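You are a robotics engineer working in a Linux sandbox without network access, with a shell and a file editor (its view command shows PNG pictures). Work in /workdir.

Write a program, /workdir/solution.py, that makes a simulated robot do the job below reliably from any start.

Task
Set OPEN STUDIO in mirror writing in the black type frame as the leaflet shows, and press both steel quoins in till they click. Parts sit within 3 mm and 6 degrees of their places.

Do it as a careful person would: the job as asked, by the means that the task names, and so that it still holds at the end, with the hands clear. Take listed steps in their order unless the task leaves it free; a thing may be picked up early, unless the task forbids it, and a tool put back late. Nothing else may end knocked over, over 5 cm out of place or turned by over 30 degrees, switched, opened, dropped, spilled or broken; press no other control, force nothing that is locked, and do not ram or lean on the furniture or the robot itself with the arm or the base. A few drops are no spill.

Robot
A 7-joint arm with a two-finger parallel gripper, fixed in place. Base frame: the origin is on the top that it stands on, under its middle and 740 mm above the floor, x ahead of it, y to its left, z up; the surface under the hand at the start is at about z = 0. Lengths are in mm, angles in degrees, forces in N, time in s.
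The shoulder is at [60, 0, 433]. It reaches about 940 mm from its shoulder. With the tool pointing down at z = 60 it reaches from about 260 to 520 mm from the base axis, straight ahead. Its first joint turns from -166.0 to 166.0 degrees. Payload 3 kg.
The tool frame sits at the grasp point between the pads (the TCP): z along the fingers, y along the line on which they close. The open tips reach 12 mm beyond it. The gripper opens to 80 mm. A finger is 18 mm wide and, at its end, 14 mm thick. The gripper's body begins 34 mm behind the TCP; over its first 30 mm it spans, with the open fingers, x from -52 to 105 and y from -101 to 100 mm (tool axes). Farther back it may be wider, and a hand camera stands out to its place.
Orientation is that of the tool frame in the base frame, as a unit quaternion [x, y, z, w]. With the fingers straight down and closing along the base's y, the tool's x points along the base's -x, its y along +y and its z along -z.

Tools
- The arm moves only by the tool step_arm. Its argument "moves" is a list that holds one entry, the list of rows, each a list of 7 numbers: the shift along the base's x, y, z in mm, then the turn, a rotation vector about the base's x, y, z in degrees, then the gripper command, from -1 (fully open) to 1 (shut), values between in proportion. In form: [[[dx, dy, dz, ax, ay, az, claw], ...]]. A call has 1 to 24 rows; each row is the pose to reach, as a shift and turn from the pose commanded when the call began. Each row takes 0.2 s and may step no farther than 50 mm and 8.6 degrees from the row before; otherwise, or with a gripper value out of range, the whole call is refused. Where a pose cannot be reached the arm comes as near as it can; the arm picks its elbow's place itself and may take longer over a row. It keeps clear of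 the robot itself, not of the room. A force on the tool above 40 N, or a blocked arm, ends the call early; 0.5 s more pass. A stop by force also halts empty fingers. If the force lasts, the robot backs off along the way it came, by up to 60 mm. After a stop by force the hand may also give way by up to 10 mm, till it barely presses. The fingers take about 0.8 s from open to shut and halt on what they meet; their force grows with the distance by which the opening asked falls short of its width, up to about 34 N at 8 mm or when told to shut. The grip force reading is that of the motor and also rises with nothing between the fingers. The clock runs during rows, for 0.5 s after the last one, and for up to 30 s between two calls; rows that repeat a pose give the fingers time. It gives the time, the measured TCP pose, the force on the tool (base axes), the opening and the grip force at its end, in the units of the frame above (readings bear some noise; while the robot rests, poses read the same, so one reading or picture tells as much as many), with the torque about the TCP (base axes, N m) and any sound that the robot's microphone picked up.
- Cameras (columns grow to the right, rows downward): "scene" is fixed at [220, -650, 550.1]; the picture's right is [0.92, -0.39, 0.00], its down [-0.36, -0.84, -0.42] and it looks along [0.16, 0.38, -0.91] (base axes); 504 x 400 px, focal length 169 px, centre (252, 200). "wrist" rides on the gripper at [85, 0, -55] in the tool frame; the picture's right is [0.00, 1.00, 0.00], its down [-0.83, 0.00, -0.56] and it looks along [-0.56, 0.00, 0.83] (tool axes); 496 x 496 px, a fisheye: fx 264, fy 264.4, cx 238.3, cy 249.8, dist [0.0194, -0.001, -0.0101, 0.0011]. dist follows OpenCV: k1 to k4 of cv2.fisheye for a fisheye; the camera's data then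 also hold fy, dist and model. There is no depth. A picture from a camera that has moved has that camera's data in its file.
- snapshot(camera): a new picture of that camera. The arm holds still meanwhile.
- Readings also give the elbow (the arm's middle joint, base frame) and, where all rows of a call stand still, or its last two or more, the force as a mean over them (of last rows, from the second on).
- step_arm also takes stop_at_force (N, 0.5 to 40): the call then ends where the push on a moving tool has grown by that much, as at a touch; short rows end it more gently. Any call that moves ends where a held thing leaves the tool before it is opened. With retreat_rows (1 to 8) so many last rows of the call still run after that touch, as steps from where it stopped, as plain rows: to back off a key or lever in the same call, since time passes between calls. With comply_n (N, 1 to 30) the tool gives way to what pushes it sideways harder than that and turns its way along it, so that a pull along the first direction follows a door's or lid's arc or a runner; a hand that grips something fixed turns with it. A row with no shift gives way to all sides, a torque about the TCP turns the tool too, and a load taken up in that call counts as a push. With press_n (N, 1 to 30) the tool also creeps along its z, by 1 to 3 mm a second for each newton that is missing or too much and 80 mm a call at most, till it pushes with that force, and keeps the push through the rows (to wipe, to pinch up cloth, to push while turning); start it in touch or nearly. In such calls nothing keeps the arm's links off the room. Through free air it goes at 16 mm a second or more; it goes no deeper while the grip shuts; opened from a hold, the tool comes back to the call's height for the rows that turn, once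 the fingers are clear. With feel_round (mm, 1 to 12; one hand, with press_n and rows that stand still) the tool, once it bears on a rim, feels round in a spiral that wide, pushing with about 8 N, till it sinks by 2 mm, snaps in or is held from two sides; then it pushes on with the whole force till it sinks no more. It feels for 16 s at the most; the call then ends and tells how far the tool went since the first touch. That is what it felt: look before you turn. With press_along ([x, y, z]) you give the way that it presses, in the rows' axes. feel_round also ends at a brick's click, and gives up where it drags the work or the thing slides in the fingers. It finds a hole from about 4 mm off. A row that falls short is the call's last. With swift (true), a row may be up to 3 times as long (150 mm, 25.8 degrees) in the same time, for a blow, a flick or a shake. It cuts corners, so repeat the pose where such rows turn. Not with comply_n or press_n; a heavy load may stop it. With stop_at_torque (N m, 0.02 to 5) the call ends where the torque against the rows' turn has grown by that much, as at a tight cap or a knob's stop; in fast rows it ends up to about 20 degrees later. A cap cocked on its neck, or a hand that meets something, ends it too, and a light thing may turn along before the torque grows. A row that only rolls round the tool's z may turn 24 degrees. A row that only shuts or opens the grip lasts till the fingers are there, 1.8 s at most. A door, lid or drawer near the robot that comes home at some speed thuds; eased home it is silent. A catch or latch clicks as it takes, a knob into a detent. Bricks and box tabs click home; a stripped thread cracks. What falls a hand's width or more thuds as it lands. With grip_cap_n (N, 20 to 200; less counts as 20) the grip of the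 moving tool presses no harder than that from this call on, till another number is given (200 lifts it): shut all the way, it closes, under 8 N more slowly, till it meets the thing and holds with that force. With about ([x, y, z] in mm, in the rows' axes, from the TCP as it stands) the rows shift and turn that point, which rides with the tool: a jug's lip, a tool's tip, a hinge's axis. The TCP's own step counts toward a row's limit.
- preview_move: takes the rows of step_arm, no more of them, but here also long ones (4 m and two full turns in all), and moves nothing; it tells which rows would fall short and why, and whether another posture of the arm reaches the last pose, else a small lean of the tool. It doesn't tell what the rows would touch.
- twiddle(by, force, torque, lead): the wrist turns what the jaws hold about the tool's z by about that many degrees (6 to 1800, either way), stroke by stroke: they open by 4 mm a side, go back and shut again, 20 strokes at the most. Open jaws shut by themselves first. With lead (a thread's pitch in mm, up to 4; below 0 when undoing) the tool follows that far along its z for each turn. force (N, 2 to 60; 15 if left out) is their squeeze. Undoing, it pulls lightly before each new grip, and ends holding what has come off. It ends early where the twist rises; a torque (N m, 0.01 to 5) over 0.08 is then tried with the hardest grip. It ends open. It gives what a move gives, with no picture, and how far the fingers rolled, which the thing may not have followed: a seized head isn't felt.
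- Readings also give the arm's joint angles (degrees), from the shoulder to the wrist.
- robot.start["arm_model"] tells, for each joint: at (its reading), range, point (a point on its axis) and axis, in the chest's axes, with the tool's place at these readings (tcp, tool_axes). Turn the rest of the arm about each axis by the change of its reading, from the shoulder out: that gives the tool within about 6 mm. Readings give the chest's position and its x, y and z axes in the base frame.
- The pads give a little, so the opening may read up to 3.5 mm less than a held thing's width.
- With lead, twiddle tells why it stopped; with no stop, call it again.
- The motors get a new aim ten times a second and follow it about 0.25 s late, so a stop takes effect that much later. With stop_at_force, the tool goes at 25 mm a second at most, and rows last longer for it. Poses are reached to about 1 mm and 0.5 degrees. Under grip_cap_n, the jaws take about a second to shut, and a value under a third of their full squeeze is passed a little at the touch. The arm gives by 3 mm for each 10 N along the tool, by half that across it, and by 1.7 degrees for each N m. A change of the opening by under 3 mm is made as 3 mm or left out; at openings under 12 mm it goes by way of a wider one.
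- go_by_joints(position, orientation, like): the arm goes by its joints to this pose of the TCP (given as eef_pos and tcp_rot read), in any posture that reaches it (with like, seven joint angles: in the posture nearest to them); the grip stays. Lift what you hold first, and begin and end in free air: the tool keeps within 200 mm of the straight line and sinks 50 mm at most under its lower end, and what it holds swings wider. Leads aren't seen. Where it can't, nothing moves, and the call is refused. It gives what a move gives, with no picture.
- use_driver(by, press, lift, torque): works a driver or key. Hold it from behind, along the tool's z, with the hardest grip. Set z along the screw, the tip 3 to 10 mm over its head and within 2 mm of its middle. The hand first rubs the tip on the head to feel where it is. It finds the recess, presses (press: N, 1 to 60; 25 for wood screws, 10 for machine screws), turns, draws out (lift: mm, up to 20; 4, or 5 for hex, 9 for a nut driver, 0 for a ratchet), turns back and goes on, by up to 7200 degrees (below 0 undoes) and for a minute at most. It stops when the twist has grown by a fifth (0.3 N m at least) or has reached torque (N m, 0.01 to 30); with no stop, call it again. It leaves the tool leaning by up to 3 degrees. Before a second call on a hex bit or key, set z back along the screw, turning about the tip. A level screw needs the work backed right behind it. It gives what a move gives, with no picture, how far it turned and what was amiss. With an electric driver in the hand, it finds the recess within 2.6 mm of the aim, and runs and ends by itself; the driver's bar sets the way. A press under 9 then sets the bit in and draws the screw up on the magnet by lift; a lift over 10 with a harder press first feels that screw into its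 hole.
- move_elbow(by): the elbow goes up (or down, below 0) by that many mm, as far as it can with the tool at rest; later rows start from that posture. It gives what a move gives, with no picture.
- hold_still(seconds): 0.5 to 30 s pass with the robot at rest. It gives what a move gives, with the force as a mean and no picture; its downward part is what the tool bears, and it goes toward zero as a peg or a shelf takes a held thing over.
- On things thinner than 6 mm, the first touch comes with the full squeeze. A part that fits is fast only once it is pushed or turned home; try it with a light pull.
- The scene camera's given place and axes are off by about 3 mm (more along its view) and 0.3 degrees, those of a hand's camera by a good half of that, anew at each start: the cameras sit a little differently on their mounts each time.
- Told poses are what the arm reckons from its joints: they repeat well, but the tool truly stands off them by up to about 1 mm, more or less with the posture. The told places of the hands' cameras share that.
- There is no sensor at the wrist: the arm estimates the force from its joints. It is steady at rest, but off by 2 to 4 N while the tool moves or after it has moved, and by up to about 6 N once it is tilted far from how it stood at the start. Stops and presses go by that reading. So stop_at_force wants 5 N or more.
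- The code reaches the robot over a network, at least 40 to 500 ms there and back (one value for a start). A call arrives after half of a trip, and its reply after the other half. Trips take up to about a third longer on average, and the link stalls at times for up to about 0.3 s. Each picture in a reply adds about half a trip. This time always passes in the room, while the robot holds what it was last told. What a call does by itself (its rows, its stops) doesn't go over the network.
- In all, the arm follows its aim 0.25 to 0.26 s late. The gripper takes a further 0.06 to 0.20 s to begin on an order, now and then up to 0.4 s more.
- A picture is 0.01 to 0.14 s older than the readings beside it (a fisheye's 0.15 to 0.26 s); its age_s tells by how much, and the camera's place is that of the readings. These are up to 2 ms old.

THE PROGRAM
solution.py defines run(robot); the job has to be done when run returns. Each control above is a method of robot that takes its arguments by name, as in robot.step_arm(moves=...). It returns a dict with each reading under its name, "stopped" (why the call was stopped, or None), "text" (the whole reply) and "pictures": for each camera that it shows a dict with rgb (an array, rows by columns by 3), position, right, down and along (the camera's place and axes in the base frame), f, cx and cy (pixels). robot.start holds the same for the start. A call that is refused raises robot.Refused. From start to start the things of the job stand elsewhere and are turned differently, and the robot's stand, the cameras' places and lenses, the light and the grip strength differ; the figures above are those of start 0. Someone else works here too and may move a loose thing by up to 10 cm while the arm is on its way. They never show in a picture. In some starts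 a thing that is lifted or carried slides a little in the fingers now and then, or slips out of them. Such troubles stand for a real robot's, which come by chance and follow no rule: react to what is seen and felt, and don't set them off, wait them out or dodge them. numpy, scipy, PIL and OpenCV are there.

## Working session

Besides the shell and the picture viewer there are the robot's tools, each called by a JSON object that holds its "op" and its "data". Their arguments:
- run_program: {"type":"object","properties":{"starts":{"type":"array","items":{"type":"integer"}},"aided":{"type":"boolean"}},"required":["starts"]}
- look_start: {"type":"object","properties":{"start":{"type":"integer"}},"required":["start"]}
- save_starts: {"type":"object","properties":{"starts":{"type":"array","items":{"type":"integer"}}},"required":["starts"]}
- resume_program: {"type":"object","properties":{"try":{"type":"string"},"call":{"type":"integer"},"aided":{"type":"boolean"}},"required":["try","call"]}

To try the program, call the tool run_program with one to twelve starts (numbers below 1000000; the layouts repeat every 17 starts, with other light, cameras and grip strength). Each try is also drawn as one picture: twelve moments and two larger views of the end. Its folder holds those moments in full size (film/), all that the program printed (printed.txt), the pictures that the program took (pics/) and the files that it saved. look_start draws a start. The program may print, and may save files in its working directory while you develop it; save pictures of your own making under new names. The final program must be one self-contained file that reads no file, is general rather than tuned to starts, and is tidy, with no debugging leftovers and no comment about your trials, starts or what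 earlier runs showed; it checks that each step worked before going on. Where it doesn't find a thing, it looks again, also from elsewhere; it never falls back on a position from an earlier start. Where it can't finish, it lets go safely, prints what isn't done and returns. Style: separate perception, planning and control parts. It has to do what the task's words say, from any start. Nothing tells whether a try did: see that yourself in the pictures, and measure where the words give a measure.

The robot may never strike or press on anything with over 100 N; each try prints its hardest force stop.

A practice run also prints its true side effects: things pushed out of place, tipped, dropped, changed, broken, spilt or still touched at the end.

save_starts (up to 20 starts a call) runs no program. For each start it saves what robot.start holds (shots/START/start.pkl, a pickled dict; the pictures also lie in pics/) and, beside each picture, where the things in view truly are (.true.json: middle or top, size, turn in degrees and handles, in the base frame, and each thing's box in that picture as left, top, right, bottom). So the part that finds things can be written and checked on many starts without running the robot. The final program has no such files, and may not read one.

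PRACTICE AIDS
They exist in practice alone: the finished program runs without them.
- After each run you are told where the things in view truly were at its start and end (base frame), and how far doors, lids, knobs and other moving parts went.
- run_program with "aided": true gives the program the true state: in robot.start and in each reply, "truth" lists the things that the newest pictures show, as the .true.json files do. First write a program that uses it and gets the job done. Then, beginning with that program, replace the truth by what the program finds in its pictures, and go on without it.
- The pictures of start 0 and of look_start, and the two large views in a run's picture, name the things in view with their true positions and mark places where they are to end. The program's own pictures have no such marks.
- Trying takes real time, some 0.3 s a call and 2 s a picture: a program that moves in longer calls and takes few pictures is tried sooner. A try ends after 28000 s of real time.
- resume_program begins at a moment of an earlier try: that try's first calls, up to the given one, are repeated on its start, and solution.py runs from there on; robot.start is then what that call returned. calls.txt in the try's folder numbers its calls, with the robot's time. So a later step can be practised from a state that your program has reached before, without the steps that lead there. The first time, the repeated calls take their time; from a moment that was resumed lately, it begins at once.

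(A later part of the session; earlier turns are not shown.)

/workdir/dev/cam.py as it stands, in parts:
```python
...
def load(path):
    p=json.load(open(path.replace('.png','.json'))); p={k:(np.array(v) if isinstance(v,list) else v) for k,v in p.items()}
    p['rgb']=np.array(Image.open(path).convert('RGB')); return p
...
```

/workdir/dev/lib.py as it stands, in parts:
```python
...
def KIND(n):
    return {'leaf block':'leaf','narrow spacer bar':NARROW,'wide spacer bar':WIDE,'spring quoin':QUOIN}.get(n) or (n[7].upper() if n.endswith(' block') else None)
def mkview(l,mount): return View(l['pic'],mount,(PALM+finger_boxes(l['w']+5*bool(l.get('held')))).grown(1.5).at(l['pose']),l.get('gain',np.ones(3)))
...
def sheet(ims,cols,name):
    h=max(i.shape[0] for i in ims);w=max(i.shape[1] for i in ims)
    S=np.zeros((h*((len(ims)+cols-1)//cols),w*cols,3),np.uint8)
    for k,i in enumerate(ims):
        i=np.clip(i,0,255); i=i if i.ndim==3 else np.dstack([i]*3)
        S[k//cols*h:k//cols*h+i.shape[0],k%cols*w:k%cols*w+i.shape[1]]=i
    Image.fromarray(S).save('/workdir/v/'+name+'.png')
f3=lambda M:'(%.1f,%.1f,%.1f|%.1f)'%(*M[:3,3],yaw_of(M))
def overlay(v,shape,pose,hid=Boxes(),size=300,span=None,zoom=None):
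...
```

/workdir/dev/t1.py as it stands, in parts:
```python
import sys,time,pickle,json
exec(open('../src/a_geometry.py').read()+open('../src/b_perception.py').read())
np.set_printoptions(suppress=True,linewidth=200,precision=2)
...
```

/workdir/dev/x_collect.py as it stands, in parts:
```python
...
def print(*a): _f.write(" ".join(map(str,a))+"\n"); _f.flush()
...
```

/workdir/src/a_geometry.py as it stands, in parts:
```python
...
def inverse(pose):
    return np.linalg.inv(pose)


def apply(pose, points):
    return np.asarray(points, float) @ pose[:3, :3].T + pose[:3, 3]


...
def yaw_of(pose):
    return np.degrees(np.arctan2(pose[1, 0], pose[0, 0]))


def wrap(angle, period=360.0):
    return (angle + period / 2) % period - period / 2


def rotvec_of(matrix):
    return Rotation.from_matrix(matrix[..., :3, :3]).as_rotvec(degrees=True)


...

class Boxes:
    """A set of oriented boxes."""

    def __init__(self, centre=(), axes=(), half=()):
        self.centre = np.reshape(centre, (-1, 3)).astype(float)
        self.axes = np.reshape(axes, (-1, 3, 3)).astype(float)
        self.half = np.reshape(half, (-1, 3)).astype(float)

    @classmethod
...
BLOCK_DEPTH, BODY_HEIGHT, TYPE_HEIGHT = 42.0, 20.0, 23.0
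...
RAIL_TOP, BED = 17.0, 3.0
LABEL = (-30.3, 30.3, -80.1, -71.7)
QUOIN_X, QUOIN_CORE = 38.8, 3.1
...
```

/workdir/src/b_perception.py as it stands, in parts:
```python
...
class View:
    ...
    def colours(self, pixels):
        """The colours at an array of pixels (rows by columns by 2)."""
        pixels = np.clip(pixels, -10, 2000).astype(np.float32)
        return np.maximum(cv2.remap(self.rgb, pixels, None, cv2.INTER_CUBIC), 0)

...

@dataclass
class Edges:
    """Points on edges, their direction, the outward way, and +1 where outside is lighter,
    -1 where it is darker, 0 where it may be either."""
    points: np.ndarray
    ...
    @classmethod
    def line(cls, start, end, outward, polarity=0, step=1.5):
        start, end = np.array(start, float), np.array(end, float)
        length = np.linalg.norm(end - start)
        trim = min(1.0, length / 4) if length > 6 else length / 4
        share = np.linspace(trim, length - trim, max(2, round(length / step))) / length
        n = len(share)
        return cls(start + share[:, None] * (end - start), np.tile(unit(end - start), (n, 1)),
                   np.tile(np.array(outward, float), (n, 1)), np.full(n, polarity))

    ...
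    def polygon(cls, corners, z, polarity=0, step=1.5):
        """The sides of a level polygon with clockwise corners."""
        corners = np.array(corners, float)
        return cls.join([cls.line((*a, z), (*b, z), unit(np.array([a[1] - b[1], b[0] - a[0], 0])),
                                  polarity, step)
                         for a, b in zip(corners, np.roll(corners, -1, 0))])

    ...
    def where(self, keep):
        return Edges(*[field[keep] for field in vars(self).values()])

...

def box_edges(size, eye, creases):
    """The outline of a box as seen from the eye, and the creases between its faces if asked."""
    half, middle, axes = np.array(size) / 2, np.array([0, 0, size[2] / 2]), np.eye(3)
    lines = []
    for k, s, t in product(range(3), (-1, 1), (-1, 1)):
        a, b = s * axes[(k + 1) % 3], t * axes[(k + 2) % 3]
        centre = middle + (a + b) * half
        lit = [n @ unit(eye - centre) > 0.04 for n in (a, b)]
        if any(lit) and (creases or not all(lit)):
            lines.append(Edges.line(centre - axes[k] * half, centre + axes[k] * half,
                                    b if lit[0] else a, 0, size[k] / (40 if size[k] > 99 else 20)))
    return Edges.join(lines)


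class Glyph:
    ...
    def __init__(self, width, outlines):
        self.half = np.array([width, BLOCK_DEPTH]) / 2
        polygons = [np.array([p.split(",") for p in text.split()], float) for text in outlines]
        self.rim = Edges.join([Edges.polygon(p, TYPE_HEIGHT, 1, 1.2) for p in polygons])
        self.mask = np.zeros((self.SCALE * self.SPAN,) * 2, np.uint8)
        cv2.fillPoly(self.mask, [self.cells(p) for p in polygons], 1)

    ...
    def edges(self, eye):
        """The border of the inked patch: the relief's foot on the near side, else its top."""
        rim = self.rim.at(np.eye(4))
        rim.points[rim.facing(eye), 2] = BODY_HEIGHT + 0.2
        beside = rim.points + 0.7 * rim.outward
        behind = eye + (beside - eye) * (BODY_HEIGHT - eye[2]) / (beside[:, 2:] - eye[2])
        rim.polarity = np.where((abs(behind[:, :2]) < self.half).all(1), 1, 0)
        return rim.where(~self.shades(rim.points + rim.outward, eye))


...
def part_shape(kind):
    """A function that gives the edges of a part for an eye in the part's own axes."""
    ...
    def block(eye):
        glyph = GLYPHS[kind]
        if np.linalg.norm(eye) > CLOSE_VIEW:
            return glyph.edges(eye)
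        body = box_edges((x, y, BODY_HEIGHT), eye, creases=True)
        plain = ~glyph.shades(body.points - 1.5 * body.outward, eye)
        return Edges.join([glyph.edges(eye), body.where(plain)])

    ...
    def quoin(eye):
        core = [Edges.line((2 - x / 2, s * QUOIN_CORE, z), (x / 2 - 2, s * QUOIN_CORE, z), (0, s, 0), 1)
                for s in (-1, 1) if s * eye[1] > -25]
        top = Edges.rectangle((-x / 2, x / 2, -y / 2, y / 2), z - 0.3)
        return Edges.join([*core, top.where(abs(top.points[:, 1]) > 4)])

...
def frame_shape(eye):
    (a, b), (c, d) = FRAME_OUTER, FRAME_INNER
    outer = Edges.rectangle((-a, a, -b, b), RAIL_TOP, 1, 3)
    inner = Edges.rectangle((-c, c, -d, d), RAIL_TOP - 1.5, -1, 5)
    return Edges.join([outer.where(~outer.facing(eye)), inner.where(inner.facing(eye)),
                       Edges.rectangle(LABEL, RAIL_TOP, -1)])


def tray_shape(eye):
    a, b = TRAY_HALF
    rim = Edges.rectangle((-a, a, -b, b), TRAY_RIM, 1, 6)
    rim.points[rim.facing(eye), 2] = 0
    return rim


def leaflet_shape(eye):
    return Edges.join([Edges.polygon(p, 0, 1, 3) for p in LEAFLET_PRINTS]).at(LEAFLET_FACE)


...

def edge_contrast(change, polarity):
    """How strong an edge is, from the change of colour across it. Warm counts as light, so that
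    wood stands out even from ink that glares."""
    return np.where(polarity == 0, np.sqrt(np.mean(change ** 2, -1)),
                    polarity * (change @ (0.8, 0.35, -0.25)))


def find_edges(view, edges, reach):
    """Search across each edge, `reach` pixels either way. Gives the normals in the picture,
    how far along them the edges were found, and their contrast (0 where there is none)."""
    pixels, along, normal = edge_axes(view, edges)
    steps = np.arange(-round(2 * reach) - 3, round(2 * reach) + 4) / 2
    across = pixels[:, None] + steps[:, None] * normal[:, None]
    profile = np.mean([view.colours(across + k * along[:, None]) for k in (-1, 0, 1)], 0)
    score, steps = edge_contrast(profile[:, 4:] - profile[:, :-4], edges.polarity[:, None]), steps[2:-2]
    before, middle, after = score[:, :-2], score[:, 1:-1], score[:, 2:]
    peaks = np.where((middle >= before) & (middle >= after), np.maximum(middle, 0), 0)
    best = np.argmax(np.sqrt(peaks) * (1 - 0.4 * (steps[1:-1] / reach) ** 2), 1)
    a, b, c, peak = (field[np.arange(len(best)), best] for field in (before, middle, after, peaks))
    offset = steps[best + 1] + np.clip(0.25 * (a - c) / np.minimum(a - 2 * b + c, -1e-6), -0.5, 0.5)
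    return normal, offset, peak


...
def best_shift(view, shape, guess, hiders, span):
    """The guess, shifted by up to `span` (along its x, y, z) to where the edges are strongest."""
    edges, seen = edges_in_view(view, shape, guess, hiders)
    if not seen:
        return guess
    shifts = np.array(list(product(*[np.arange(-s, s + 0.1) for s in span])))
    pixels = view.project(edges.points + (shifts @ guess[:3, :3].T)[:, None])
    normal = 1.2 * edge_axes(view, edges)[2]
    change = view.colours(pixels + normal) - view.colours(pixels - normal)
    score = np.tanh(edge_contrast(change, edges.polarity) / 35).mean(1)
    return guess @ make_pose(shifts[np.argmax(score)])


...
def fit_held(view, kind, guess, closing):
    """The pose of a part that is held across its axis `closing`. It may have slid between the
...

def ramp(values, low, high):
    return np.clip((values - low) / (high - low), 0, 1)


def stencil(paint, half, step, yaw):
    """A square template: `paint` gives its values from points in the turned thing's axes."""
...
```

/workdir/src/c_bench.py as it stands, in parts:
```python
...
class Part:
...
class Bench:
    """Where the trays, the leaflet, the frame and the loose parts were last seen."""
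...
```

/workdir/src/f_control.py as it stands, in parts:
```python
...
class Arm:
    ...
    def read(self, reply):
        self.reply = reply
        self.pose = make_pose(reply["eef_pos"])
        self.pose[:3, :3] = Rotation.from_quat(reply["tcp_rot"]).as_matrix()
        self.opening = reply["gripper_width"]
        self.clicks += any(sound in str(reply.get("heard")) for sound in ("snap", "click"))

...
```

View /workdir/v/h4.png

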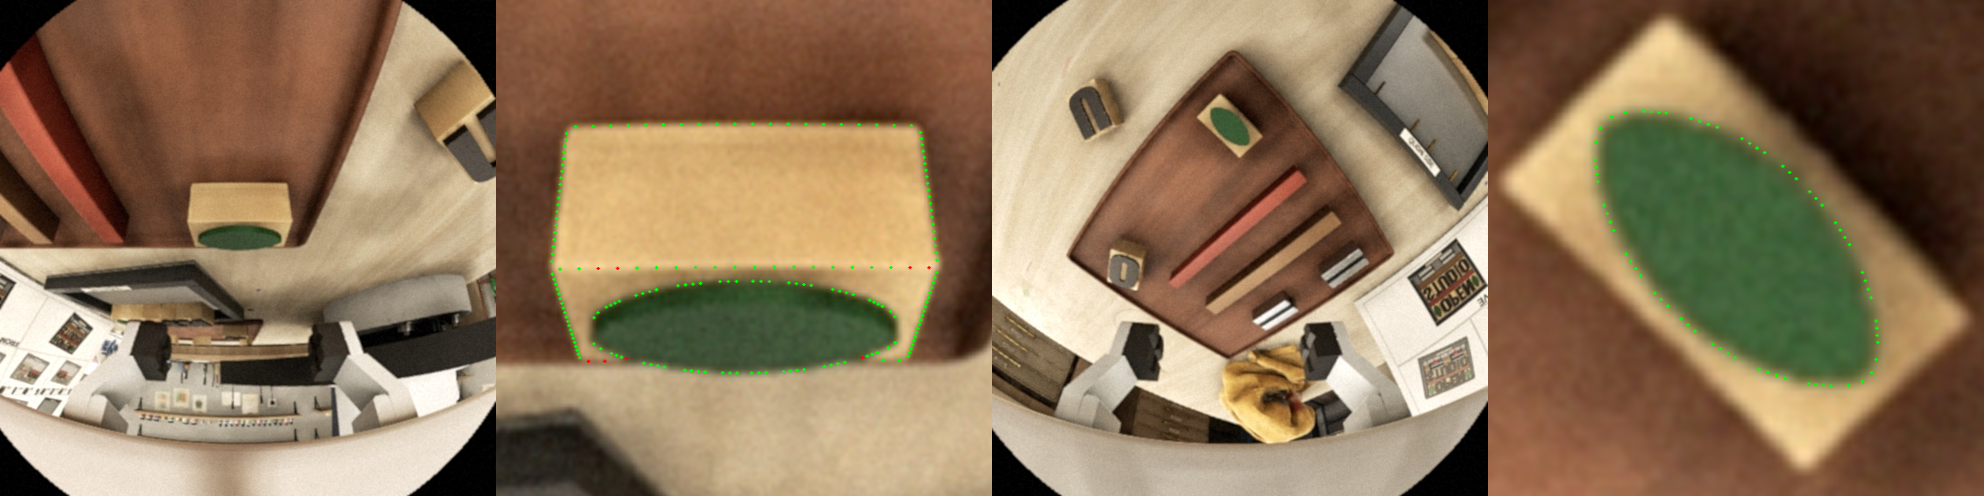

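```bash
cd /workdir; export OMP_NUM_THREADS=1; sed -n '/== place 6/,$p' runs/015_start38/dev.txt | head -120 | cut -c1-150 | grep -v PREVIEW
```

```text
== place 6 narrow spacer (0.0,20.9,3.0|0.0)
250  394s approach F-67.6,11.5,74.7 f -0.7,-0.4,-0.3 w 25.9   
252  398s travel 294.6,-704.4,65.8 f 0.1,0.0,-0.3 w 25.9   [-60, 68, -17, 67, 22, 48, 9]
253  399s move_elbow 295.1,-704.0,65.9 f 0.1,0.3,-0.2 w 25.9   [-67, 67, -6, 68, 8, 46, 15]
254  snap 36 approach/_approach
   review na(-0.8,0.3,0.0|-0.4)
   grip narrow spacer lean 0 drag 0 skew 0 axis 1 h 16
255  401s take 294.5,-705.6,51.1 f -0.4,-0.5,0.0 w 25.9   
256  404s take 295.1,-705.3,20.8 f -0.1,-0.1,-1.1 w 25.9   
257  406s take 295.1,-705.4,21.0 f -0.2,0.1,-1.2 w 11.2   
258  408s take 294.8,-705.2,52.6 f -0.5,-0.1,-1.3 w 11.2   
260  411s travel F0.5,-3.4,50.5 f 0.5,-0.3,-0.7 w 11.2   [-65, 42, 5, 124, -13, 14, -34]
261  snap 37 inspect_frame/hover_over
   held narrow spacer (0.3,-0.6,-0.1|-0.0,0.1,-0.1) 0.77
263  415s travel 345.8,-258.2,53.3 f -1.2,0.0,-0.1 w 11.2   [-44, 34, -2, 150, -18, -4, -28]
264  418s lower 346.0,-259.0,22.0 f -0.3,0.9,3.8 w 11.2   
265  420s let_go 345.8,-259.0,21.9 f -0.4,0.3,0.1 w 18.2   
266  422s rise 345.5,-258.1,66.1 f -0.3,-0.4,-1.2 w 18.2   
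267  snap 38 verify/let_go
   review na(-0.3,0.0,0.0|-0.1)
268  424s approach 345.5,-258.0,65.9 f -0.4,-0.2,-1.0 w 26.2   
270  425s travel 346.1,-259.1,65.6 f -0.3,-0.3,-0.9 w 26.2   [-45, 31, -1, 151, -18, -2, -28]
271  snap 39 approach/_approach
   review na(-0.5,0.0,0.0|-0.0)
   grip narrow spacer lean 0 drag 0 skew 0 axis 1 h 16
272  427s take 347.0,-258.9,50.8 f -1.2,0.6,-0.9 w 26.2   
273  430s take 346.8,-258.7,20.2 f -0.2,-0.5,-0.1 w 26.2   
274  431s take 346.7,-258.6,20.4 f -0.1,-0.2,-0.1 w 11.2   
275  433s take 346.7,-258.5,52.6 f -1.1,0.7,-0.7 w 11.2   
277  436s travel F0.6,-3.1,49.9 f -0.2,0.8,-0.4 w 11.2   [-65, 43, 4, 124, -13, 14, -34]
278  snap 40 inspect_frame/hover_over
   held narrow spacer (1.1,-0.4,0.0|-0.1,-0.0,-0.1) 0.80
280  440s travel 345.9,-258.5,52.5 f -0.8,0.6,-0.8 w 11.2   [-43, 34, -3, 150, -18, -5, -28]
281  443s lower 347.1,-258.0,22.8 f -1.8,-0.4,-0.3 w 11.2 STOP stopped in row 12: GUARD  
282  445s let_go 347.0,-257.9,22.7 f -1.6,-0.4,-0.7 w 18.2   
283  446s rise 346.8,-257.7,67.7 f -0.8,1.0,-1.0 w 18.2   
284  snap 41 verify/let_go
   review na(-0.5,-0.1,0.0|-0.1)
285  448s approach 346.8,-257.7,67.6 f -0.6,0.8,-0.7 w 26.2   
287  450s travel 346.9,-257.6,66.0 f -1.1,0.7,-0.9 w 26.2   [-44, 31, -2, 151, -18, -3, -28]
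288  snap 42 approach/_approach
   review na(0.1,0.0,0.0|0.0)
   grip narrow spacer lean 0 drag 0 skew 0 axis 1 h 16
289  452s take 346.9,-257.5,50.4 f -1.5,0.7,-0.9 w 26.2   
290  455s take 346.6,-257.2,21.2 f -0.9,0.0,0.3 w 26.2   
291  456s take 346.6,-257.1,21.2 f -0.9,0.2,0.8 w 11.2   
292  458s take 346.7,-257.5,52.2 f -0.1,0.3,-1.1 w 11.2   
294  461s travel F1.0,-3.0,51.2 f -0.2,0.0,-0.9 w 11.2   [-65, 42, 5, 124, -13, 15, -34]
295  462s move_elbow F0.9,-3.2,51.2 f -0.4,0.2,-0.8 w 11.2   [-65, 42, 5, 124, -13, 15, -34]
296  snap 43 inspect_frame/hover_over
   SLID narrow spacer (2.1,-0.4,0.0|0.0,0.1,0.0) 0.69
298  466s travel 347.6,-258.3,53.3 f -1.4,0.9,0.1 w 11.2   [-43, 34, -3, 150, -18, -4, -27]
299  469s lower 347.8,-258.2,21.1 f -1.5,0.3,0.8 w 11.2   
300  471s let_go 347.8,-258.2,21.1 f -1.0,0.2,-0.2 w 17.1   
301  473s rise 347.6,-258.2,66.1 f 0.5,0.2,-0.1 w 17.1   
302  snap 44 verify/let_go
   review na(-2.3,0.3,0.0|-0.2)
303  475s approach 347.6,-258.2,65.9 f 0.5,0.2,-0.2 w 25.2   
305  476s travel 348.4,-258.0,66.0 f 0.5,-0.1,-0.2 w 25.2   [-44, 31, -2, 151, -18, -2, -27]
306  snap 45 approach/_approach
   review na(-0.0,0.2,0.0|0.0)
   grip narrow spacer lean 0 drag 0 skew 0 axis 1 h 16
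307  478s take 348.9,-258.7,50.4 f -0.2,1.4,0.0 w 25.2   
308  481s take 348.6,-257.5,20.3 f 0.0,0.4,-0.9 w 25.2   
309  483s take 348.6,-258.0,20.4 f -0.1,0.1,-1.1 w 11.2   
310  485s take 348.3,-258.3,52.5 f 0.2,0.1,-0.6 w 11.2   
312  488s travel F-0.7,-3.3,50.4 f 0.3,0.1,-0.8 w 11.2   [-65, 43, 5, 123, -13, 15, -34]
313  489s move_elbow F-0.7,-3.4,50.2 f 0.3,0.2,-0.8 w 11.2   [-65, 43, 5, 123, -13, 15, -34]
314  snap 46 inspect_frame/hover_over
   held narrow spacer (0.8,-0.4,0.0|-0.0,-0.0,-0.0) 0.78
316  492s travel 346.5,-258.7,52.1 f -1.5,0.2,-1.6 w 11.2   [-44, 34, -2, 150, -18, -4, -28]
317  496s lower 346.7,-258.5,20.6 f -0.3,0.6,-0.2 w 11.2   
318  497s let_go 346.8,-258.5,20.6 f -0.3,0.7,-0.3 w 17.1   
319  499s rise 346.4,-258.3,65.7 f -0.4,0.2,-1.1 w 17.1   
320  snap 47 verify/let_go
   review na(-0.4,0.4,0.0|-0.1)
321  501s approach 346.3,-258.2,65.4 f -0.6,-0.1,-1.2 w 25.2   
323  502s travel 346.4,-258.3,65.5 f -0.5,0.2,-1.3 w 25.2   [-45, 32, -1, 151, -18, -3, -28]
324  snap 48 approach/_approach
   review na(-0.0,0.0,0.0|-0.0)
   grip narrow spacer lean 0 drag 0 skew 0 axis 1 h 16
325  504s take 346.4,-258.0,51.0 f -0.9,-0.5,0.0 w 25.2   
326  507s take 346.4,-258.6,20.4 f -0.7,0.2,0.2 w 25.2   
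327  508s take 346.4,-258.6,20.4 f -0.9,0.3,0.5 w 11.2   
328  510s take 346.3,-258.4,52.9 f -0.9,-0.2,-1.7 w 11.2   
330  513s travel F0.1,-2.6,49.9 f 1.9,-0.2,-0.0 w 11.2   [-65, 43, 5, 123, -13, 15, -34]
331  snap 49 inspect_frame/hover_over
   SLID narrow spacer (2.8,-0.7,0.4|0.1,0.9,0.3) 0.89
333  517s travel 348.7,-258.5,51.9 f -0.8,0.2,-0.9 w 11.2   [-43, 34, -2, 149, -18, -2, -27]
334  520s lower 349.8,-258.6,20.8 f 1.1,0.1,2.5 w 11.2   
335  522s let_go 349.9,-258.6,19.4 f 0.1,0.4,-0.5 w 17.1   
336  523s rise 349.1,-258.3,64.2 f -0.3,-0.5,-0.4 w 17.1   
337  snap 50 verify/let_go
   review na(-3.4,0.3,0.0|-0.3)
338  526s approach 349.1,-258.3,64.1 f -0.4,-0.6,-0.4 w 25.2   
340  527s travel 349.6,-258.0,65.7 f -0.2,-1.3,-0.3 w 25.2   [-44, 31, -1, 150, -18, -2, -27]
341  snap 51 approach/_approach
   review na(0.0,-0.2,0.0|0.0)
   grip narrow spacer lean 0 drag 0 skew 0 axis 1 h 16
342  529s take 350.2,-258.0,50.6 f -0.8,-0.2,0.4 w 25.2   
343  532s take 350.2,-258.2,20.7 f -0.7,-0.1,-0.3 w 25.2   
344  533s take 350.2,-258.2,20.8 f -0.6,0.2,-0.3 w 11.2   
345  535s take 350.1,-258.1,53.0 f -1.0,0.9,-1.0 w 10.8   
347  538s travel F-0.5,-2.9,50.5 f 2.0,-0.3,-0.4 w 10.8   [-65, 43, 5, 123, -13, 14, -34]
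348  snap 52 inspect_frame/hover_over
   SLID narrow spacer (2.6,-0.6,-8.6|0.1,1.1,-0.0) 0.88
349  540s land F-3.2,-2.7,55.2 f 1.3,0.2,-1.0 w 10.8   
350  543s lower F-2.0,-2.2,33.6 f 0.0,-0.8,-0.0 w 10.8 STOP stopped in row 10: GUARD  
351  544s rise F-3.0,-2.6,54.8 f 0.6,0.2,-1.3 w 10.8   
TROUBLE the narrow spacer part met something in the frame
353  546s travel F-4.4,-2.1,58.9 f 0.1,-0.7,-1.4 w 10.8   [-64, 42, 4, 123, -13, 18, -34]
354  snap 53 inspect_frame/hover_over
   SLID narrow spacer (1.1,-0.2,0.3|0.0,5.4,0.1) 0.88
355  548s land F-7.0,-2.3,54.5 f 0.4,0.4,0.1 w 10.8   
356  550s lower F-6.7,-1.5,34.4 f -0.3,0.4,0.3 w 10.8 STOP stopped in row 10: GUARD  
357  552s rise F-6.8,-2.0,53.8 f 0.1,1.3,0.5 w 10.8   
359  555s travel 353.0,-258.4,60.4 f -0.5,-0.4,0.1 w 10.8   [-40, 32, -3, 147, -22, 7, -21]
360  558s lower 353.6,-258.4,29.2 f -0.1,0.2,1.8 w 10.8   
361  559s let_go 352.5,-258.9,28.0 f -0.6,-0.3,-0.4 w 17.8   
362  561s rise 352.7,-258.5,73.0 f -0.1,-0.9,-1.2 w 17.8   
```

```bash
cd /workdir; export OMP_NUM_THREADS=1; cat dev/h1.py; cat > dev/e3.py <<'E'
exec(open('/workdir/dev/lib.py').read())
# held-fit against truth
for r in sys.argv[1:]:
  L=pickle.load(open(r+'/log.pkl','rb'))
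  for i,l in enumerate(L):
    if l['held'] and l['truth']:
        kind,hold,c=l['held']; v=mkview(l,l['mount']); g=l['pose']@inverse(hold)
        f=fit_held(v,kind,g,c); ts=[t for t in l['truth'] if KIND(t['name'])==kind]
        t=min(ts,key=lambda t:np.hypot(*(np.array(t['centre'][:2])-g[:2,3])),default=None)
        e=inverse(g)@f.pose
        print(i,l['n'],kind[:6],'fit',e[:3,3],rotvec_of(e),'agr %.2f'%f.agreeing,'truth',t and apply(inverse(g),(*t['centre'][:2],t['foot_top_z'][0])),t and round(wrap(t['yaw']-yaw_of(g),180),1))
E
python3 dev/e3.py runs/015_start38 | head -30
```

```text
exec(open('/workdir/dev/lib.py').read())
f6=lambda M:'(%.2f,%.2f,%.2f|%.1f,%.1f,%.1f)'%(*M[:3,3],*rotvec_of(M))
L=pickle.load(open(sys.argv[1]+'/log.pkl','rb'))
ims=[]
for l in L:
    if l['held'] and 'land' in l['tag']:
        kind,hold,closing=l['held']; v=mkview(l,l['mount']); g=l['pose']@inverse(hold)
        shape=part_shape(kind)
        f=fit_held(v,kind,g,closing)
        print(l['n'],kind,f6(inverse(g)@f.pose),'%.2f'%f.agreeing)
        ims.append(overlay(v,shape,f.pose,size=330,zoom=2.4))
sheet(ims,4,'held')
9 57 leaf fit [ 0.25 -0.34 -0.02] [-0.01 -0.08 -0.02] agr 0.99 truth [ 1.28  0.26 -0.69] 0.3
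13 84 O fit [ 0.56 -0.73 -0.16] [0.07 0.06 0.01] agr 0.93 truth [ 0.88 -0.41 -0.4 ] -0.4
17 112 P fit [ 0.03 -0.33  0.01] [0.13 0.   0.02] agr 0.81 truth [ 1.21  0.29 -0.3 ] -0.6
25 174 E fit [ 0.09 -0.36  0.14] [0.05 0.05 0.01] agr 0.73 truth [1.5  0.22 0.3 ] -0.4
29 203 N fit [ 0.09 -0.59 -0.23] [ 0.08 -0.09  0.11] agr 0.81 truth [ 0.86  0.33 -1.  ] 0.6
33 232 leaf fit [-0.57 -0.35  0.01] [ 0.03 -0.07  0.  ] agr 0.95 truth [ 0.22 -0.42 -0.7 ] -0.1
37 261 narrow fit [ 2.53 -0.31 -0.76] [0.05 1.17 0.06] agr 0.85 truth [ 0.45 -0.37 -2.1 ] -0.4
40 278 narrow fit [ 0.91 -0.42  0.76] [-0.09  0.26 -0.07] agr 0.77 truth [ 1.84 -0.58 -1.  ] -0.4
43 296 narrow fit [ 2.1  -0.53  0.02] [-0.02  0.05  0.  ] agr 0.69 truth [ 1.74 -0.45 -0.61] -0.4
46 314 narrow fit [ 0.69 -0.47  0.04] [-0.04 -0.01 -0.01] agr 0.80 truth [ 1.53  0.61 -0.4 ] 0.5
49 331 narrow fit [ 2.91 -0.63  0.61] [0.12 0.97 0.34] agr 0.89 truth [ 0.89 -0.1  -1.1 ] 0.1
52 348 narrow fit [ 2.51 -0.7  -8.65] [0.1  1.13 0.02] agr 0.86 truth [ 1.5  -0.89 -9.3 ] -0.4
53 354 narrow fit [ 1.25 -0.28 -0.08] [0.05 5.38 0.08] agr 0.88 truth [-2.04  0.18 -6.21] -0.4
56 375 narrow fit [ 0.76 -0.67  0.06] [-0.06 -0.01 -0.02] agr 0.77 truth [ 0.97 -0.38 -0.9 ] -0.4
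59 393 narrow fit [ 2.76 -0.23  0.42] [0.04 1.01 0.02] agr 0.80 truth [ 1.81  0.31 -0.99] -0.2
62 411 narrow fit [ 0.25 -0.34  0.04] [-0.03  0.    0.12] agr 0.77 truth [ 1.19  0.48 -0.2 ] 0.7
65 429 narrow fit [ 0.71 -0.48  0.06] [-0.05 -0.04 -0.04] agr 0.81 truth [ 1.31 -0.52 -0.1 ] -0.4
68 447 narrow fit [ 1.78 -0.34  0.01] [-0.02  0.16  0.09] agr 0.72 truth [ 1.19  0.28 -1.11] -0.1
71 465 narrow fit [ 0.67 -0.51  0.04] [-0.08 -0.04 -0.11] agr 0.86 truth [ 1.23  0.1  -1.19] -0.5
74 483 narrow fit [ 0.71 -0.82  0.05] [-0.07 -0.03 -0.06] agr 0.73 truth [ 1.24  0.03 -0.4 ] -0.2
77 501 narrow fit [ 2.86 -0.34  0.56] [0.06 1.   0.13] agr 0.84 truth [ 0.78  0.24 -0.6 ] -0.3
80 519 narrow fit [ 0.62 -0.62  0.05] [-0.06 -0.02 -0.04] agr 0.80 truth [ 1.46 -0.   -0.29] 0.4
```

```bash
cd /workdir; export OMP_NUM_THREADS=1; cat > dev/h5.py <<'E'
exec(open('/workdir/dev/lib.py').read())
L=pickle.load(open(sys.argv[1]+'/log.pkl','rb')); ims=[]
for a in sys.argv[2:]:
    l=L[int(a)]; kind,hold,c=l['held']; v=mkview(l,l['mount']); g=l['pose']@inverse(hold)
    f=fit_held(v,kind,g,c)
    ims+=[overlay(v,part_shape(kind),g,size=600),overlay(v,part_shape(kind),f.pose,size=600)]
sheet([L[int(sys.argv[2])]['pic']['rgb']]+ims,3,'h5')
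E
python3 dev/h5.py runs/015_start38 49
```

```text
(no output)
```

View /workdir/v/h5.png

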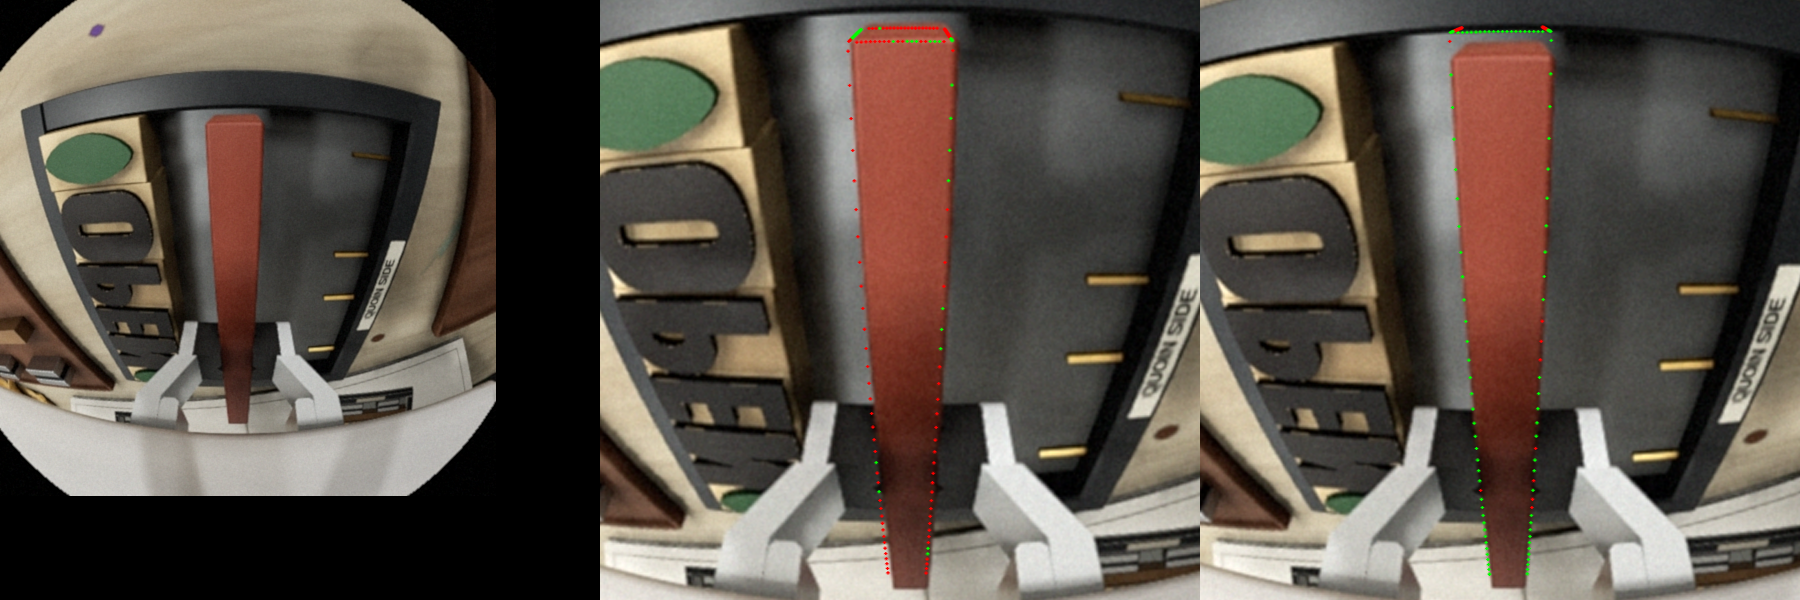

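```bash
cd /workdir; export OMP_NUM_THREADS=1; sed -n '/== place 1/,$p' runs/015_start47/dev.txt | head -75 | cut -c1-150; cat > dev/e4.py <<'E'
exec(open('/workdir/dev/lib.py').read())
L=pickle.load(open(sys.argv[1]+'/log.pkl','rb')); l=L[int(sys.argv[2])]; b=l['bench']
B=Bench(b['trays'],b['leaflet'],b['frame']); B.parts=[Part(*p) for p in b['parts']]
print([f3(t) for t in B.trays],f3(B.leaflet),f3(B.frame)); print([(p.kind,f3(p.pose)) for p in B.parts])
E
python3 dev/e4.py runs/015_start47 16
```

```text
== place 1 O (41.5,47.8,3.0|0.0)
74  130s approach F69.2,11.1,75.6 f -1.4,0.5,-1.3 w 48.0   
76  134s travel 199.6,314.7,70.4 f -0.6,-0.1,-0.4 w 48.0   [67, 30, -8, 156, -35, -8, -84]
77  snap 12 approach/_approach
   review O(-0.7,-0.4,0.0|-0.5)
78  137s approach 199.6,314.7,70.3 f -0.5,-0.2,-0.5 w 45.1   
80  142s travel 198.8,314.3,65.7 f -0.9,-0.9,0.1 w 45.1   [65, 30, 2, 158, 6, -8, -27]
81  snap 13 approach/_approach
   review O(0.3,0.2,0.0|0.2)
   grip O lean 0 drag 0 skew 0 axis 0 h 16
82  144s take 198.9,314.7,50.7 f -0.7,-0.2,0.7 w 45.1   
83  147s take 199.0,314.5,20.8 f -1.2,-1.0,0.9 w 45.1   
84  149s take 198.9,314.4,20.9 f -1.2,-1.0,0.9 w 31.4   
85  151s take 199.2,314.6,52.6 f -2.2,-1.1,-1.6 w 32.0   
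87  153s travel 199.0,312.9,53.2 f -1.2,-1.0,-0.9 w 32.0   [66, 33, 1, 157, 5, -10, -28]
88  156s lower 198.7,312.9,21.0 f -0.5,0.0,0.1 w 32.0   
89  158s let_go 198.6,312.9,20.9 f -0.7,-0.2,0.2 w 38.1   
90  160s rise 199.1,312.7,64.7 f 0.2,-1.3,-1.0 w 38.1   
91  snap 14 verify/let_go
   review O(-0.9,-0.0,0.0|-0.0)
92  162s approach 199.1,312.8,65.1 f -0.4,-1.2,-0.6 w 46.1   
94  164s travel 197.7,313.0,66.4 f 0.2,-1.3,-1.1 w 46.1   [66, 30, 1, 158, 5, -8, -28]
95  snap 15 approach/_approach
   review O(0.0,-0.2,0.0|0.0)
   grip O lean 0 drag 0 skew 0 axis 0 h 16
96  166s take 197.5,312.9,50.9 f -0.5,-1.2,-0.2 w 46.1   
97  169s take 197.7,313.0,21.3 f -1.6,-1.3,-0.1 w 46.1   
98  171s take 197.7,312.9,21.4 f -1.6,-1.3,0.1 w 32.0   
99  174s take 197.8,312.6,52.8 f 0.1,-1.4,-1.9 w 32.0   
101  176s travel 198.6,313.2,53.6 f -0.1,-2.3,-1.9 w 32.0   [66, 33, 1, 157, 4, -10, -27]
102  179s lower 199.2,313.3,21.1 f -0.7,-3.0,-0.6 w 32.0   
103  180s let_go 199.1,313.1,21.0 f -0.5,-2.9,-0.5 w 38.1   
104  182s rise 199.1,312.9,65.8 f -0.1,-1.4,-1.5 w 38.1   
105  snap 16 verify/let_go
   review O(-1.0,-0.1,0.0|0.1)
106  185s approach 199.0,312.9,65.7 f -0.2,-1.3,-1.5 w 46.1   
108  187s travel 199.0,312.9,65.7 f -0.2,-1.3,-1.5 w 46.1   [66, 30, 1, 158, 4, -9, -27]
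109  snap 17 approach/_approach
   review O(0.0,0.0,0.0|0.0)
   grip O lean 0 drag 0 skew 0 axis 0 h 16
110  189s take 198.2,313.6,51.4 f -0.7,-2.1,0.2 w 46.1   
111  192s take 198.1,313.0,20.5 f 0.0,-0.3,-1.2 w 46.1   
112  194s take 198.1,312.9,20.6 f 0.0,-0.3,-1.1 w 32.0   
113  196s take 198.3,313.0,53.0 f -0.6,-0.6,-2.4 w 32.0   
115  198s travel 199.7,312.7,52.9 f -0.4,-0.6,-2.1 w 32.0   [66, 33, 1, 157, 4, -10, -27]
116  202s lower 198.8,312.8,20.6 f -0.6,-1.0,-0.2 w 32.0 STOP stopped in row 12: GUARD  
117  204s let_go 198.8,312.8,20.5 f -0.6,-1.0,-0.1 w 38.1   
118  205s rise 198.9,313.0,65.4 f -0.5,-1.5,-1.1 w 38.1   
119  snap 18 verify/let_go
   review O(-1.0,-0.2,0.0|-0.1)
120  208s approach 198.8,313.1,65.3 f -0.6,-1.5,-1.2 w 46.1   
122  210s travel 198.1,312.3,65.2 f -0.1,-1.1,-1.4 w 46.1   [66, 30, 1, 158, 4, -9, -27]
123  snap 19 approach/_approach
   review O(0.1,0.1,0.0|0.2)
   grip O lean 0 drag 0 skew 0 axis 0 h 16
124  212s take 198.2,312.5,50.7 f -1.7,-1.6,-0.5 w 46.1   
125  215s take 197.7,312.3,20.7 f -0.8,-0.9,-0.4 w 46.1   
126  217s take 197.6,312.3,20.8 f -0.7,-0.9,-0.3 w 32.0   
127  219s take 198.0,313.3,52.6 f -0.8,-1.3,-2.1 w 32.0   
129  221s travel 198.7,312.4,53.3 f -0.3,-1.1,-2.5 w 32.0   [66, 33, 1, 157, 4, -10, -27]
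130  224s lower 198.4,312.2,20.8 f -1.9,-1.2,-1.1 w 32.0   
131  226s let_go 198.4,312.1,20.7 f -1.9,-1.3,-1.0 w 38.1   
132  228s rise 198.9,312.5,65.7 f -1.0,-0.5,-1.6 w 38.1   
133  snap 20 verify/let_go
   review O(-0.5,0.0,0.0|-0.1)
134  230s approach 198.9,312.5,65.5 f -1.0,-0.6,-1.6 w 46.1   
136  232s travel 197.5,312.5,65.5 f -0.1,-0.3,-1.6 w 46.1   [66, 30, 1, 158, 3, -9, -26]
137  snap 21 approach/_approach
   review O(-0.2,-0.1,0.0|0.1)
   grip O lean 0 drag 0 skew 0 axis 0 h 16
138  235s take 197.6,312.8,50.8 f -1.0,-0.6,-0.7 w 46.1   
139  237s take 197.6,313.2,20.9 f -0.4,-1.3,-0.5 w 46.1   
140  239s take 197.6,313.1,20.9 f -0.4,-1.4,-0.4 w 32.0   
141  241s take 197.6,312.8,52.6 f -0.1,-0.9,-1.2 w 32.0   
143  243s travel 198.4,313.3,52.3 f 0.0,-1.8,-1.5 w 32.0   [66, 33, 1, 157, 3, -10, -26]
['(198.9,313.0,-0.0|-0.2)', '(725.8,311.8,0.0|0.0)'] (489.2,462.0,-0.0|-1.6) (446.6,334.1,0.1|83.8)
[('N', '(199.0,394.5,5.3|-5.3)'), ('wide spacer', '(704.2,344.5,5.3|179.8)'), ('leaf', '(406.5,407.7,3.0|83.8)'), ('E', '(279.2,394.1,5.3|3.6)'), ('narrow spacer', '(703.8,294.3,5.3|-0.3)'), ('leaf', '(639.0,229.7,5.3|-0.3)'), ('O', '(720.6,134.8,0.0|104.5)'), ('S', '(279.0,234.1,5.3|3.7)'), ('T', '(118.9,314.5,5.3|-4.6)'), ('P', '(176.7,256.4,5.3|4.6)'), ('O', '(199.2,313.2,5.3|0.0)'), ('quoin', '(739.2,398.2,5.3|0.5)'), ('U', '(786.8,238.1,5.3|54.8)'), ('quoin', '(649.7,398.7,5.3|0.0)'), ('D', '(119.6,395.3,5.3|1.4)'), ('I', '(94.3,229.5,5.3|123.7)')]
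```

```bash
cd /workdir; export OMP_NUM_THREADS=1; cp -r src src_bak2; python3 - <<'E'
import re
p='src/b_perception.py'; s=open(p).read()
s=s.replace('''@dataclass
class Edges:
    """Points on edges, their direction, the outward way, and +1 where outside is lighter,
    -1 where it is darker, 0 where it may be either."""''','''# What an edge looks like: lighter outside, darker outside, either, or either with wood inside.
LIGHTER, DARKER, EITHER, WOODEN = 1, -1, 0, 2


@dataclass
class Edges:
    """Points on edges, their direction, the outward way, and what they look like."""''')
s=s.replace("polarity=0, step=1.5","polarity=EITHER, step=1.5")
s=s.replace('''def box_edges(size, eye, creases):
    """The outline of a box as seen from the eye, and the creases between its faces if asked."""''','''def box_edges(size, eye):
    """The edges of a wooden box as seen from the eye."""''')
s=s.replace("if any(lit) and (creases or not all(lit)):","if any(lit):")
s=s.replace('''                                    b if lit[0] else a, 0, size[k] / (40 if size[k] > 99 else 20)))''','''                                    b if lit[0] else a, WOODEN,
                                    size[k] / (40 if size[k] > 99 else 20)))''')
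s=s.replace(", eye, creases=True)",", eye)")
s=s.replace("Edges.polygon(p, TYPE_HEIGHT, 1, 1.2)","Edges.polygon(p, TYPE_HEIGHT, LIGHTER, 1.2)")
s=s.replace("< self.half).all(1), 1, 0)","< self.half).all(1), LIGHTER, EITHER)")
s=s.replace('''        core = [Edges.line((2 - x / 2, s * QUOIN_CORE, z), (x / 2 - 2, s * QUOIN_CORE, z), (0, s, 0), 1)
                for s in (-1, 1) if s * eye[1] > -25]''','''        core = [Edges.line((2 - x / 2, s * QUOIN_CORE, z), (x / 2 - 2, s * QUOIN_CORE, z),
                           (0, s, 0), LIGHTER) for s in (-1, 1) if s * eye[1] > -25]''')
s=s.replace("RAIL_TOP, 1, 3)","RAIL_TOP, LIGHTER, 3)").replace("RAIL_TOP - 1.5, -1, 5)","RAIL_TOP - 1.5, DARKER, 5)").replace("(LABEL, RAIL_TOP, -1)","(LABEL, RAIL_TOP, DARKER)").replace("TRAY_RIM, 1, 6)","TRAY_RIM, LIGHTER, 6)").replace("Edges.polygon(p, 0, 1, 3)","Edges.polygon(p, 0, LIGHTER, 3)")
s=s.replace('''def edge_contrast(change, polarity):
    """How strong an edge is, from the change of colour across it. Warm counts as light, so that
    wood stands out even from ink that glares."""
    return np.where(polarity == 0, np.sqrt(np.mean(change ** 2, -1)),
                    polarity * (change @ (0.8, 0.35, -0.25)))
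''','''def edge_contrast(inside, outside, polarity):
    """How strong an edge is, from the colours on its two sides. Warm counts as light, so that
    wood stands out even from ink that glares."""
    change = outside - inside
    wood = ramp((inside[..., 0] + 4) / (inside[..., 2] + 4), 1.05, 1.25)
    unsigned = np.sqrt(np.mean(change ** 2, -1)) * np.where(polarity == WOODEN, wood, 1)
    return np.where(abs(polarity) == 1, polarity * (change @ (0.8, 0.35, -0.25)), unsigned)
''')
s=s.replace('''    score, steps = edge_contrast(profile[:, 4:] - profile[:, :-4], edges.polarity[:, None]), steps[2:-2]
''','''    score = edge_contrast(profile[:, :-4], profile[:, 4:], edges.polarity[:, None])
''').replace("(steps[1:-1] / reach)","(steps[3:-3] / reach)").replace("offset = steps[best + 1] +","offset = steps[best + 3] +")
s=s.replace('''    change = view.colours(pixels + normal) - view.colours(pixels - normal)
    score = np.tanh(edge_contrast(change, edges.polarity) / 35).mean(1)''','''    inside, outside = view.colours(pixels - normal), view.colours(pixels + normal)
    score = np.tanh(edge_contrast(inside, outside, edges.polarity) / 35).mean(1)''')
s=s.replace('''def ramp(values, low, high):
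    return np.clip((values - low) / (high - low), 0, 1)


''','')
open(p,'w').write(s)
p='src/a_geometry.py'; s=open(p).read()
s=s.replace('''class Boxes:''','''def ramp(values, low, high):
    return np.clip((values - low) / (high - low), 0, 1)


class Boxes:''',1)
open(p,'w').write(s)
E
python3 dev/e3.py runs/015_start38 runs/015_start39 | cut -c1-110
```

```text
9 57 leaf fit [ 0.25 -0.34 -0.02] [-0.01 -0.08 -0.02] agr 0.99 truth [ 1.28  0.26 -0.69] 0.3
13 84 O fit [ 0.56 -0.73 -0.16] [0.07 0.06 0.01] agr 0.93 truth [ 0.88 -0.41 -0.4 ] -0.4
17 112 P fit [ 0.03 -0.33  0.01] [0.13 0.   0.02] agr 0.81 truth [ 1.21  0.29 -0.3 ] -0.6
25 174 E fit [ 0.09 -0.36  0.14] [0.05 0.05 0.01] agr 0.73 truth [1.5  0.22 0.3 ] -0.4
29 203 N fit [ 0.09 -0.59 -0.23] [ 0.08 -0.09  0.11] agr 0.81 truth [ 0.86  0.33 -1.  ] 0.6
33 232 leaf fit [-0.57 -0.35  0.01] [ 0.03 -0.07  0.  ] agr 0.95 truth [ 0.22 -0.42 -0.7 ] -0.1
37 261 narrow fit [-0.14 -0.4  -0.09] [ 0.03  0.09 -0.03] agr 0.78 truth [ 0.45 -0.37 -2.1 ] -0.4
40 278 narrow fit [ 0.96 -0.42  0.04] [-0.09 -0.02 -0.06] agr 0.80 truth [ 1.84 -0.58 -1.  ] -0.4
43 296 narrow fit [ 0.5  -0.63  0.04] [-0.07 -0.03 -0.13] agr 0.84 truth [ 1.74 -0.45 -0.61] -0.4
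46 314 narrow fit [ 0.68 -0.5   0.04] [-0.06  0.   -0.  ] agr 0.80 truth [ 1.53  0.61 -0.4 ] 0.5
49 331 narrow fit [ 0.34 -0.77  0.04] [-0.04  0.05  0.22] agr 0.73 truth [ 0.89 -0.1  -1.1 ] 0.1
52 348 narrow fit [ 0.63 -0.8  -8.07] [ 0.07  0.1  -0.06] agr 0.79 truth [ 1.5  -0.89 -9.3 ] -0.4
53 354 narrow fit [-3.25 -0.31  0.79] [0.05 5.18 0.07] agr 0.88 truth [-2.04  0.18 -6.21] -0.4
56 375 narrow fit [ 0.76 -0.67  0.06] [-0.07 -0.01 -0.02] agr 0.76 truth [ 0.97 -0.38 -0.9 ] -0.4
59 393 narrow fit [ 0.61 -0.31  0.05] [-0.05  0.01 -0.08] agr 0.76 truth [ 1.81  0.31 -0.99] -0.2
62 411 narrow fit [ 0.25 -0.34  0.04] [-0.03  0.    0.12] agr 0.77 truth [ 1.19  0.48 -0.2 ] 0.7
65 429 narrow fit [ 0.7  -0.5   0.06] [-0.07 -0.03 -0.03] agr 0.79 truth [ 1.31 -0.52 -0.1 ] -0.4
68 447 narrow fit [ 0.33 -0.44  0.06] [-0.05 -0.04 -0.01] agr 0.75 truth [ 1.19  0.28 -1.11] -0.1
71 465 narrow fit [ 0.67 -0.51  0.04] [-0.08 -0.04 -0.11] agr 0.86 truth [ 1.23  0.1  -1.19] -0.5
74 483 narrow fit [ 0.71 -0.82  0.05] [-0.07 -0.03 -0.06] agr 0.73 truth [ 1.24  0.03 -0.4 ] -0.2
77 501 narrow fit [ 0.41 -0.43  0.05] [-0.07  0.01  0.02] agr 0.78 truth [ 0.78  0.24 -0.6 ] -0.3
80 519 narrow fit [ 0.62 -0.62  0.05] [-0.06 -0.02 -0.04] agr 0.80 truth [ 1.46 -0.   -0.29] 0.4
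10 59 leaf fit [-0.39  0.83  0.18] [-0.08 -0.   -0.05] agr 0.95 truth [ 0.21 -0.6  -0.8 ] 0.1
14 88 O fit [-0.38  0.78 -0.01] [-0.    0.11 -0.01] agr 0.80 truth [-0.06 -0.64 -0.9 ] 0.2
18 117 P fit [-0.53  0.96 -0.01] [-0.02  0.02 -0.07] agr 0.81 truth [ 0.51 -0.67  0.1 ] -0.0
22 144 E fit [-0.84  0.78  0.03] [-0.01  0.08 -0.03] agr 0.74 truth [-0.06 -0.14  0.1 ] -0.0
25 161 E fit [-0.17  0.88  0.1 ] [-0.08  0.01 -0.07] agr 0.77 truth [ 0.64 -0.31 -0.1 ] 0.1
29 188 N fit [0.06 1.26 0.15] [0.08 0.08 0.05] agr 0.83 truth [ 0.93 -0.17  0.  ] -0.2
33 215 leaf fit [-0.15  0.96  0.17] [-0.02  0.01 -0.05] agr 0.98 truth [ 1.17 -0.66 -0.1 ] -0.1
37 243 narrow fit [0.46 0.73 0.06] [ 0.05 -0.09  0.02] agr 0.71 truth [ 0.46 -0.83 -0.3 ] 0.2
41 268 S fit [-0.53  1.03  0.22] [-0.    0.11 -0.05] agr 0.98 truth [-0.07 -0.4  -0.6 ] -0.1
45 295 T fit [0.15 0.53 0.11] [-0.04  0.01 -0.03] agr 0.85 truth [ 0.94 -0.34 -0.2 ] 0.0
49 322 U fit [-0.6   0.93  0.13] [0.   0.13 0.01] agr 0.69 truth [ 0.13 -0.55 -0.4 ] -0.1
53 349 D fit [-0.78  0.89 -0.05] [0.03 0.12 0.02] agr 0.70 truth [-0.6  -0.06 -0.8 ] 0.2
59 391 I fit [ 0.19  0.57 -0.  ] [-0.02  0.04 -0.02] agr 0.71 truth [ 0.76 -0.62 -0.3 ] 0.1
63 418 O fit [-0.65  0.9   0.46] [-0.02  0.22 -0.03] agr 0.95 truth [-0.31 -0.83 -0.3 ] 0.2
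67 446 wide s fit [-0.44  1.21  0.09] [ 0.01 -0.04 -0.02] agr 0.68 truth [-0.2   0.08 -0.6 ] 0.2
71 473 quoin fit [ 0.7  -0.02 -0.  ] [ 0.14  0.11 -0.08] agr 0.93 truth [ 0.56 -0.93 -0.01] -0.6
77 513 quoin fit [ 0.33 -0.59  0.07] [ 0.14  0.07 -0.05] agr 0.94 truth [ 77.73  -1.52 -32.46] 0.3
```

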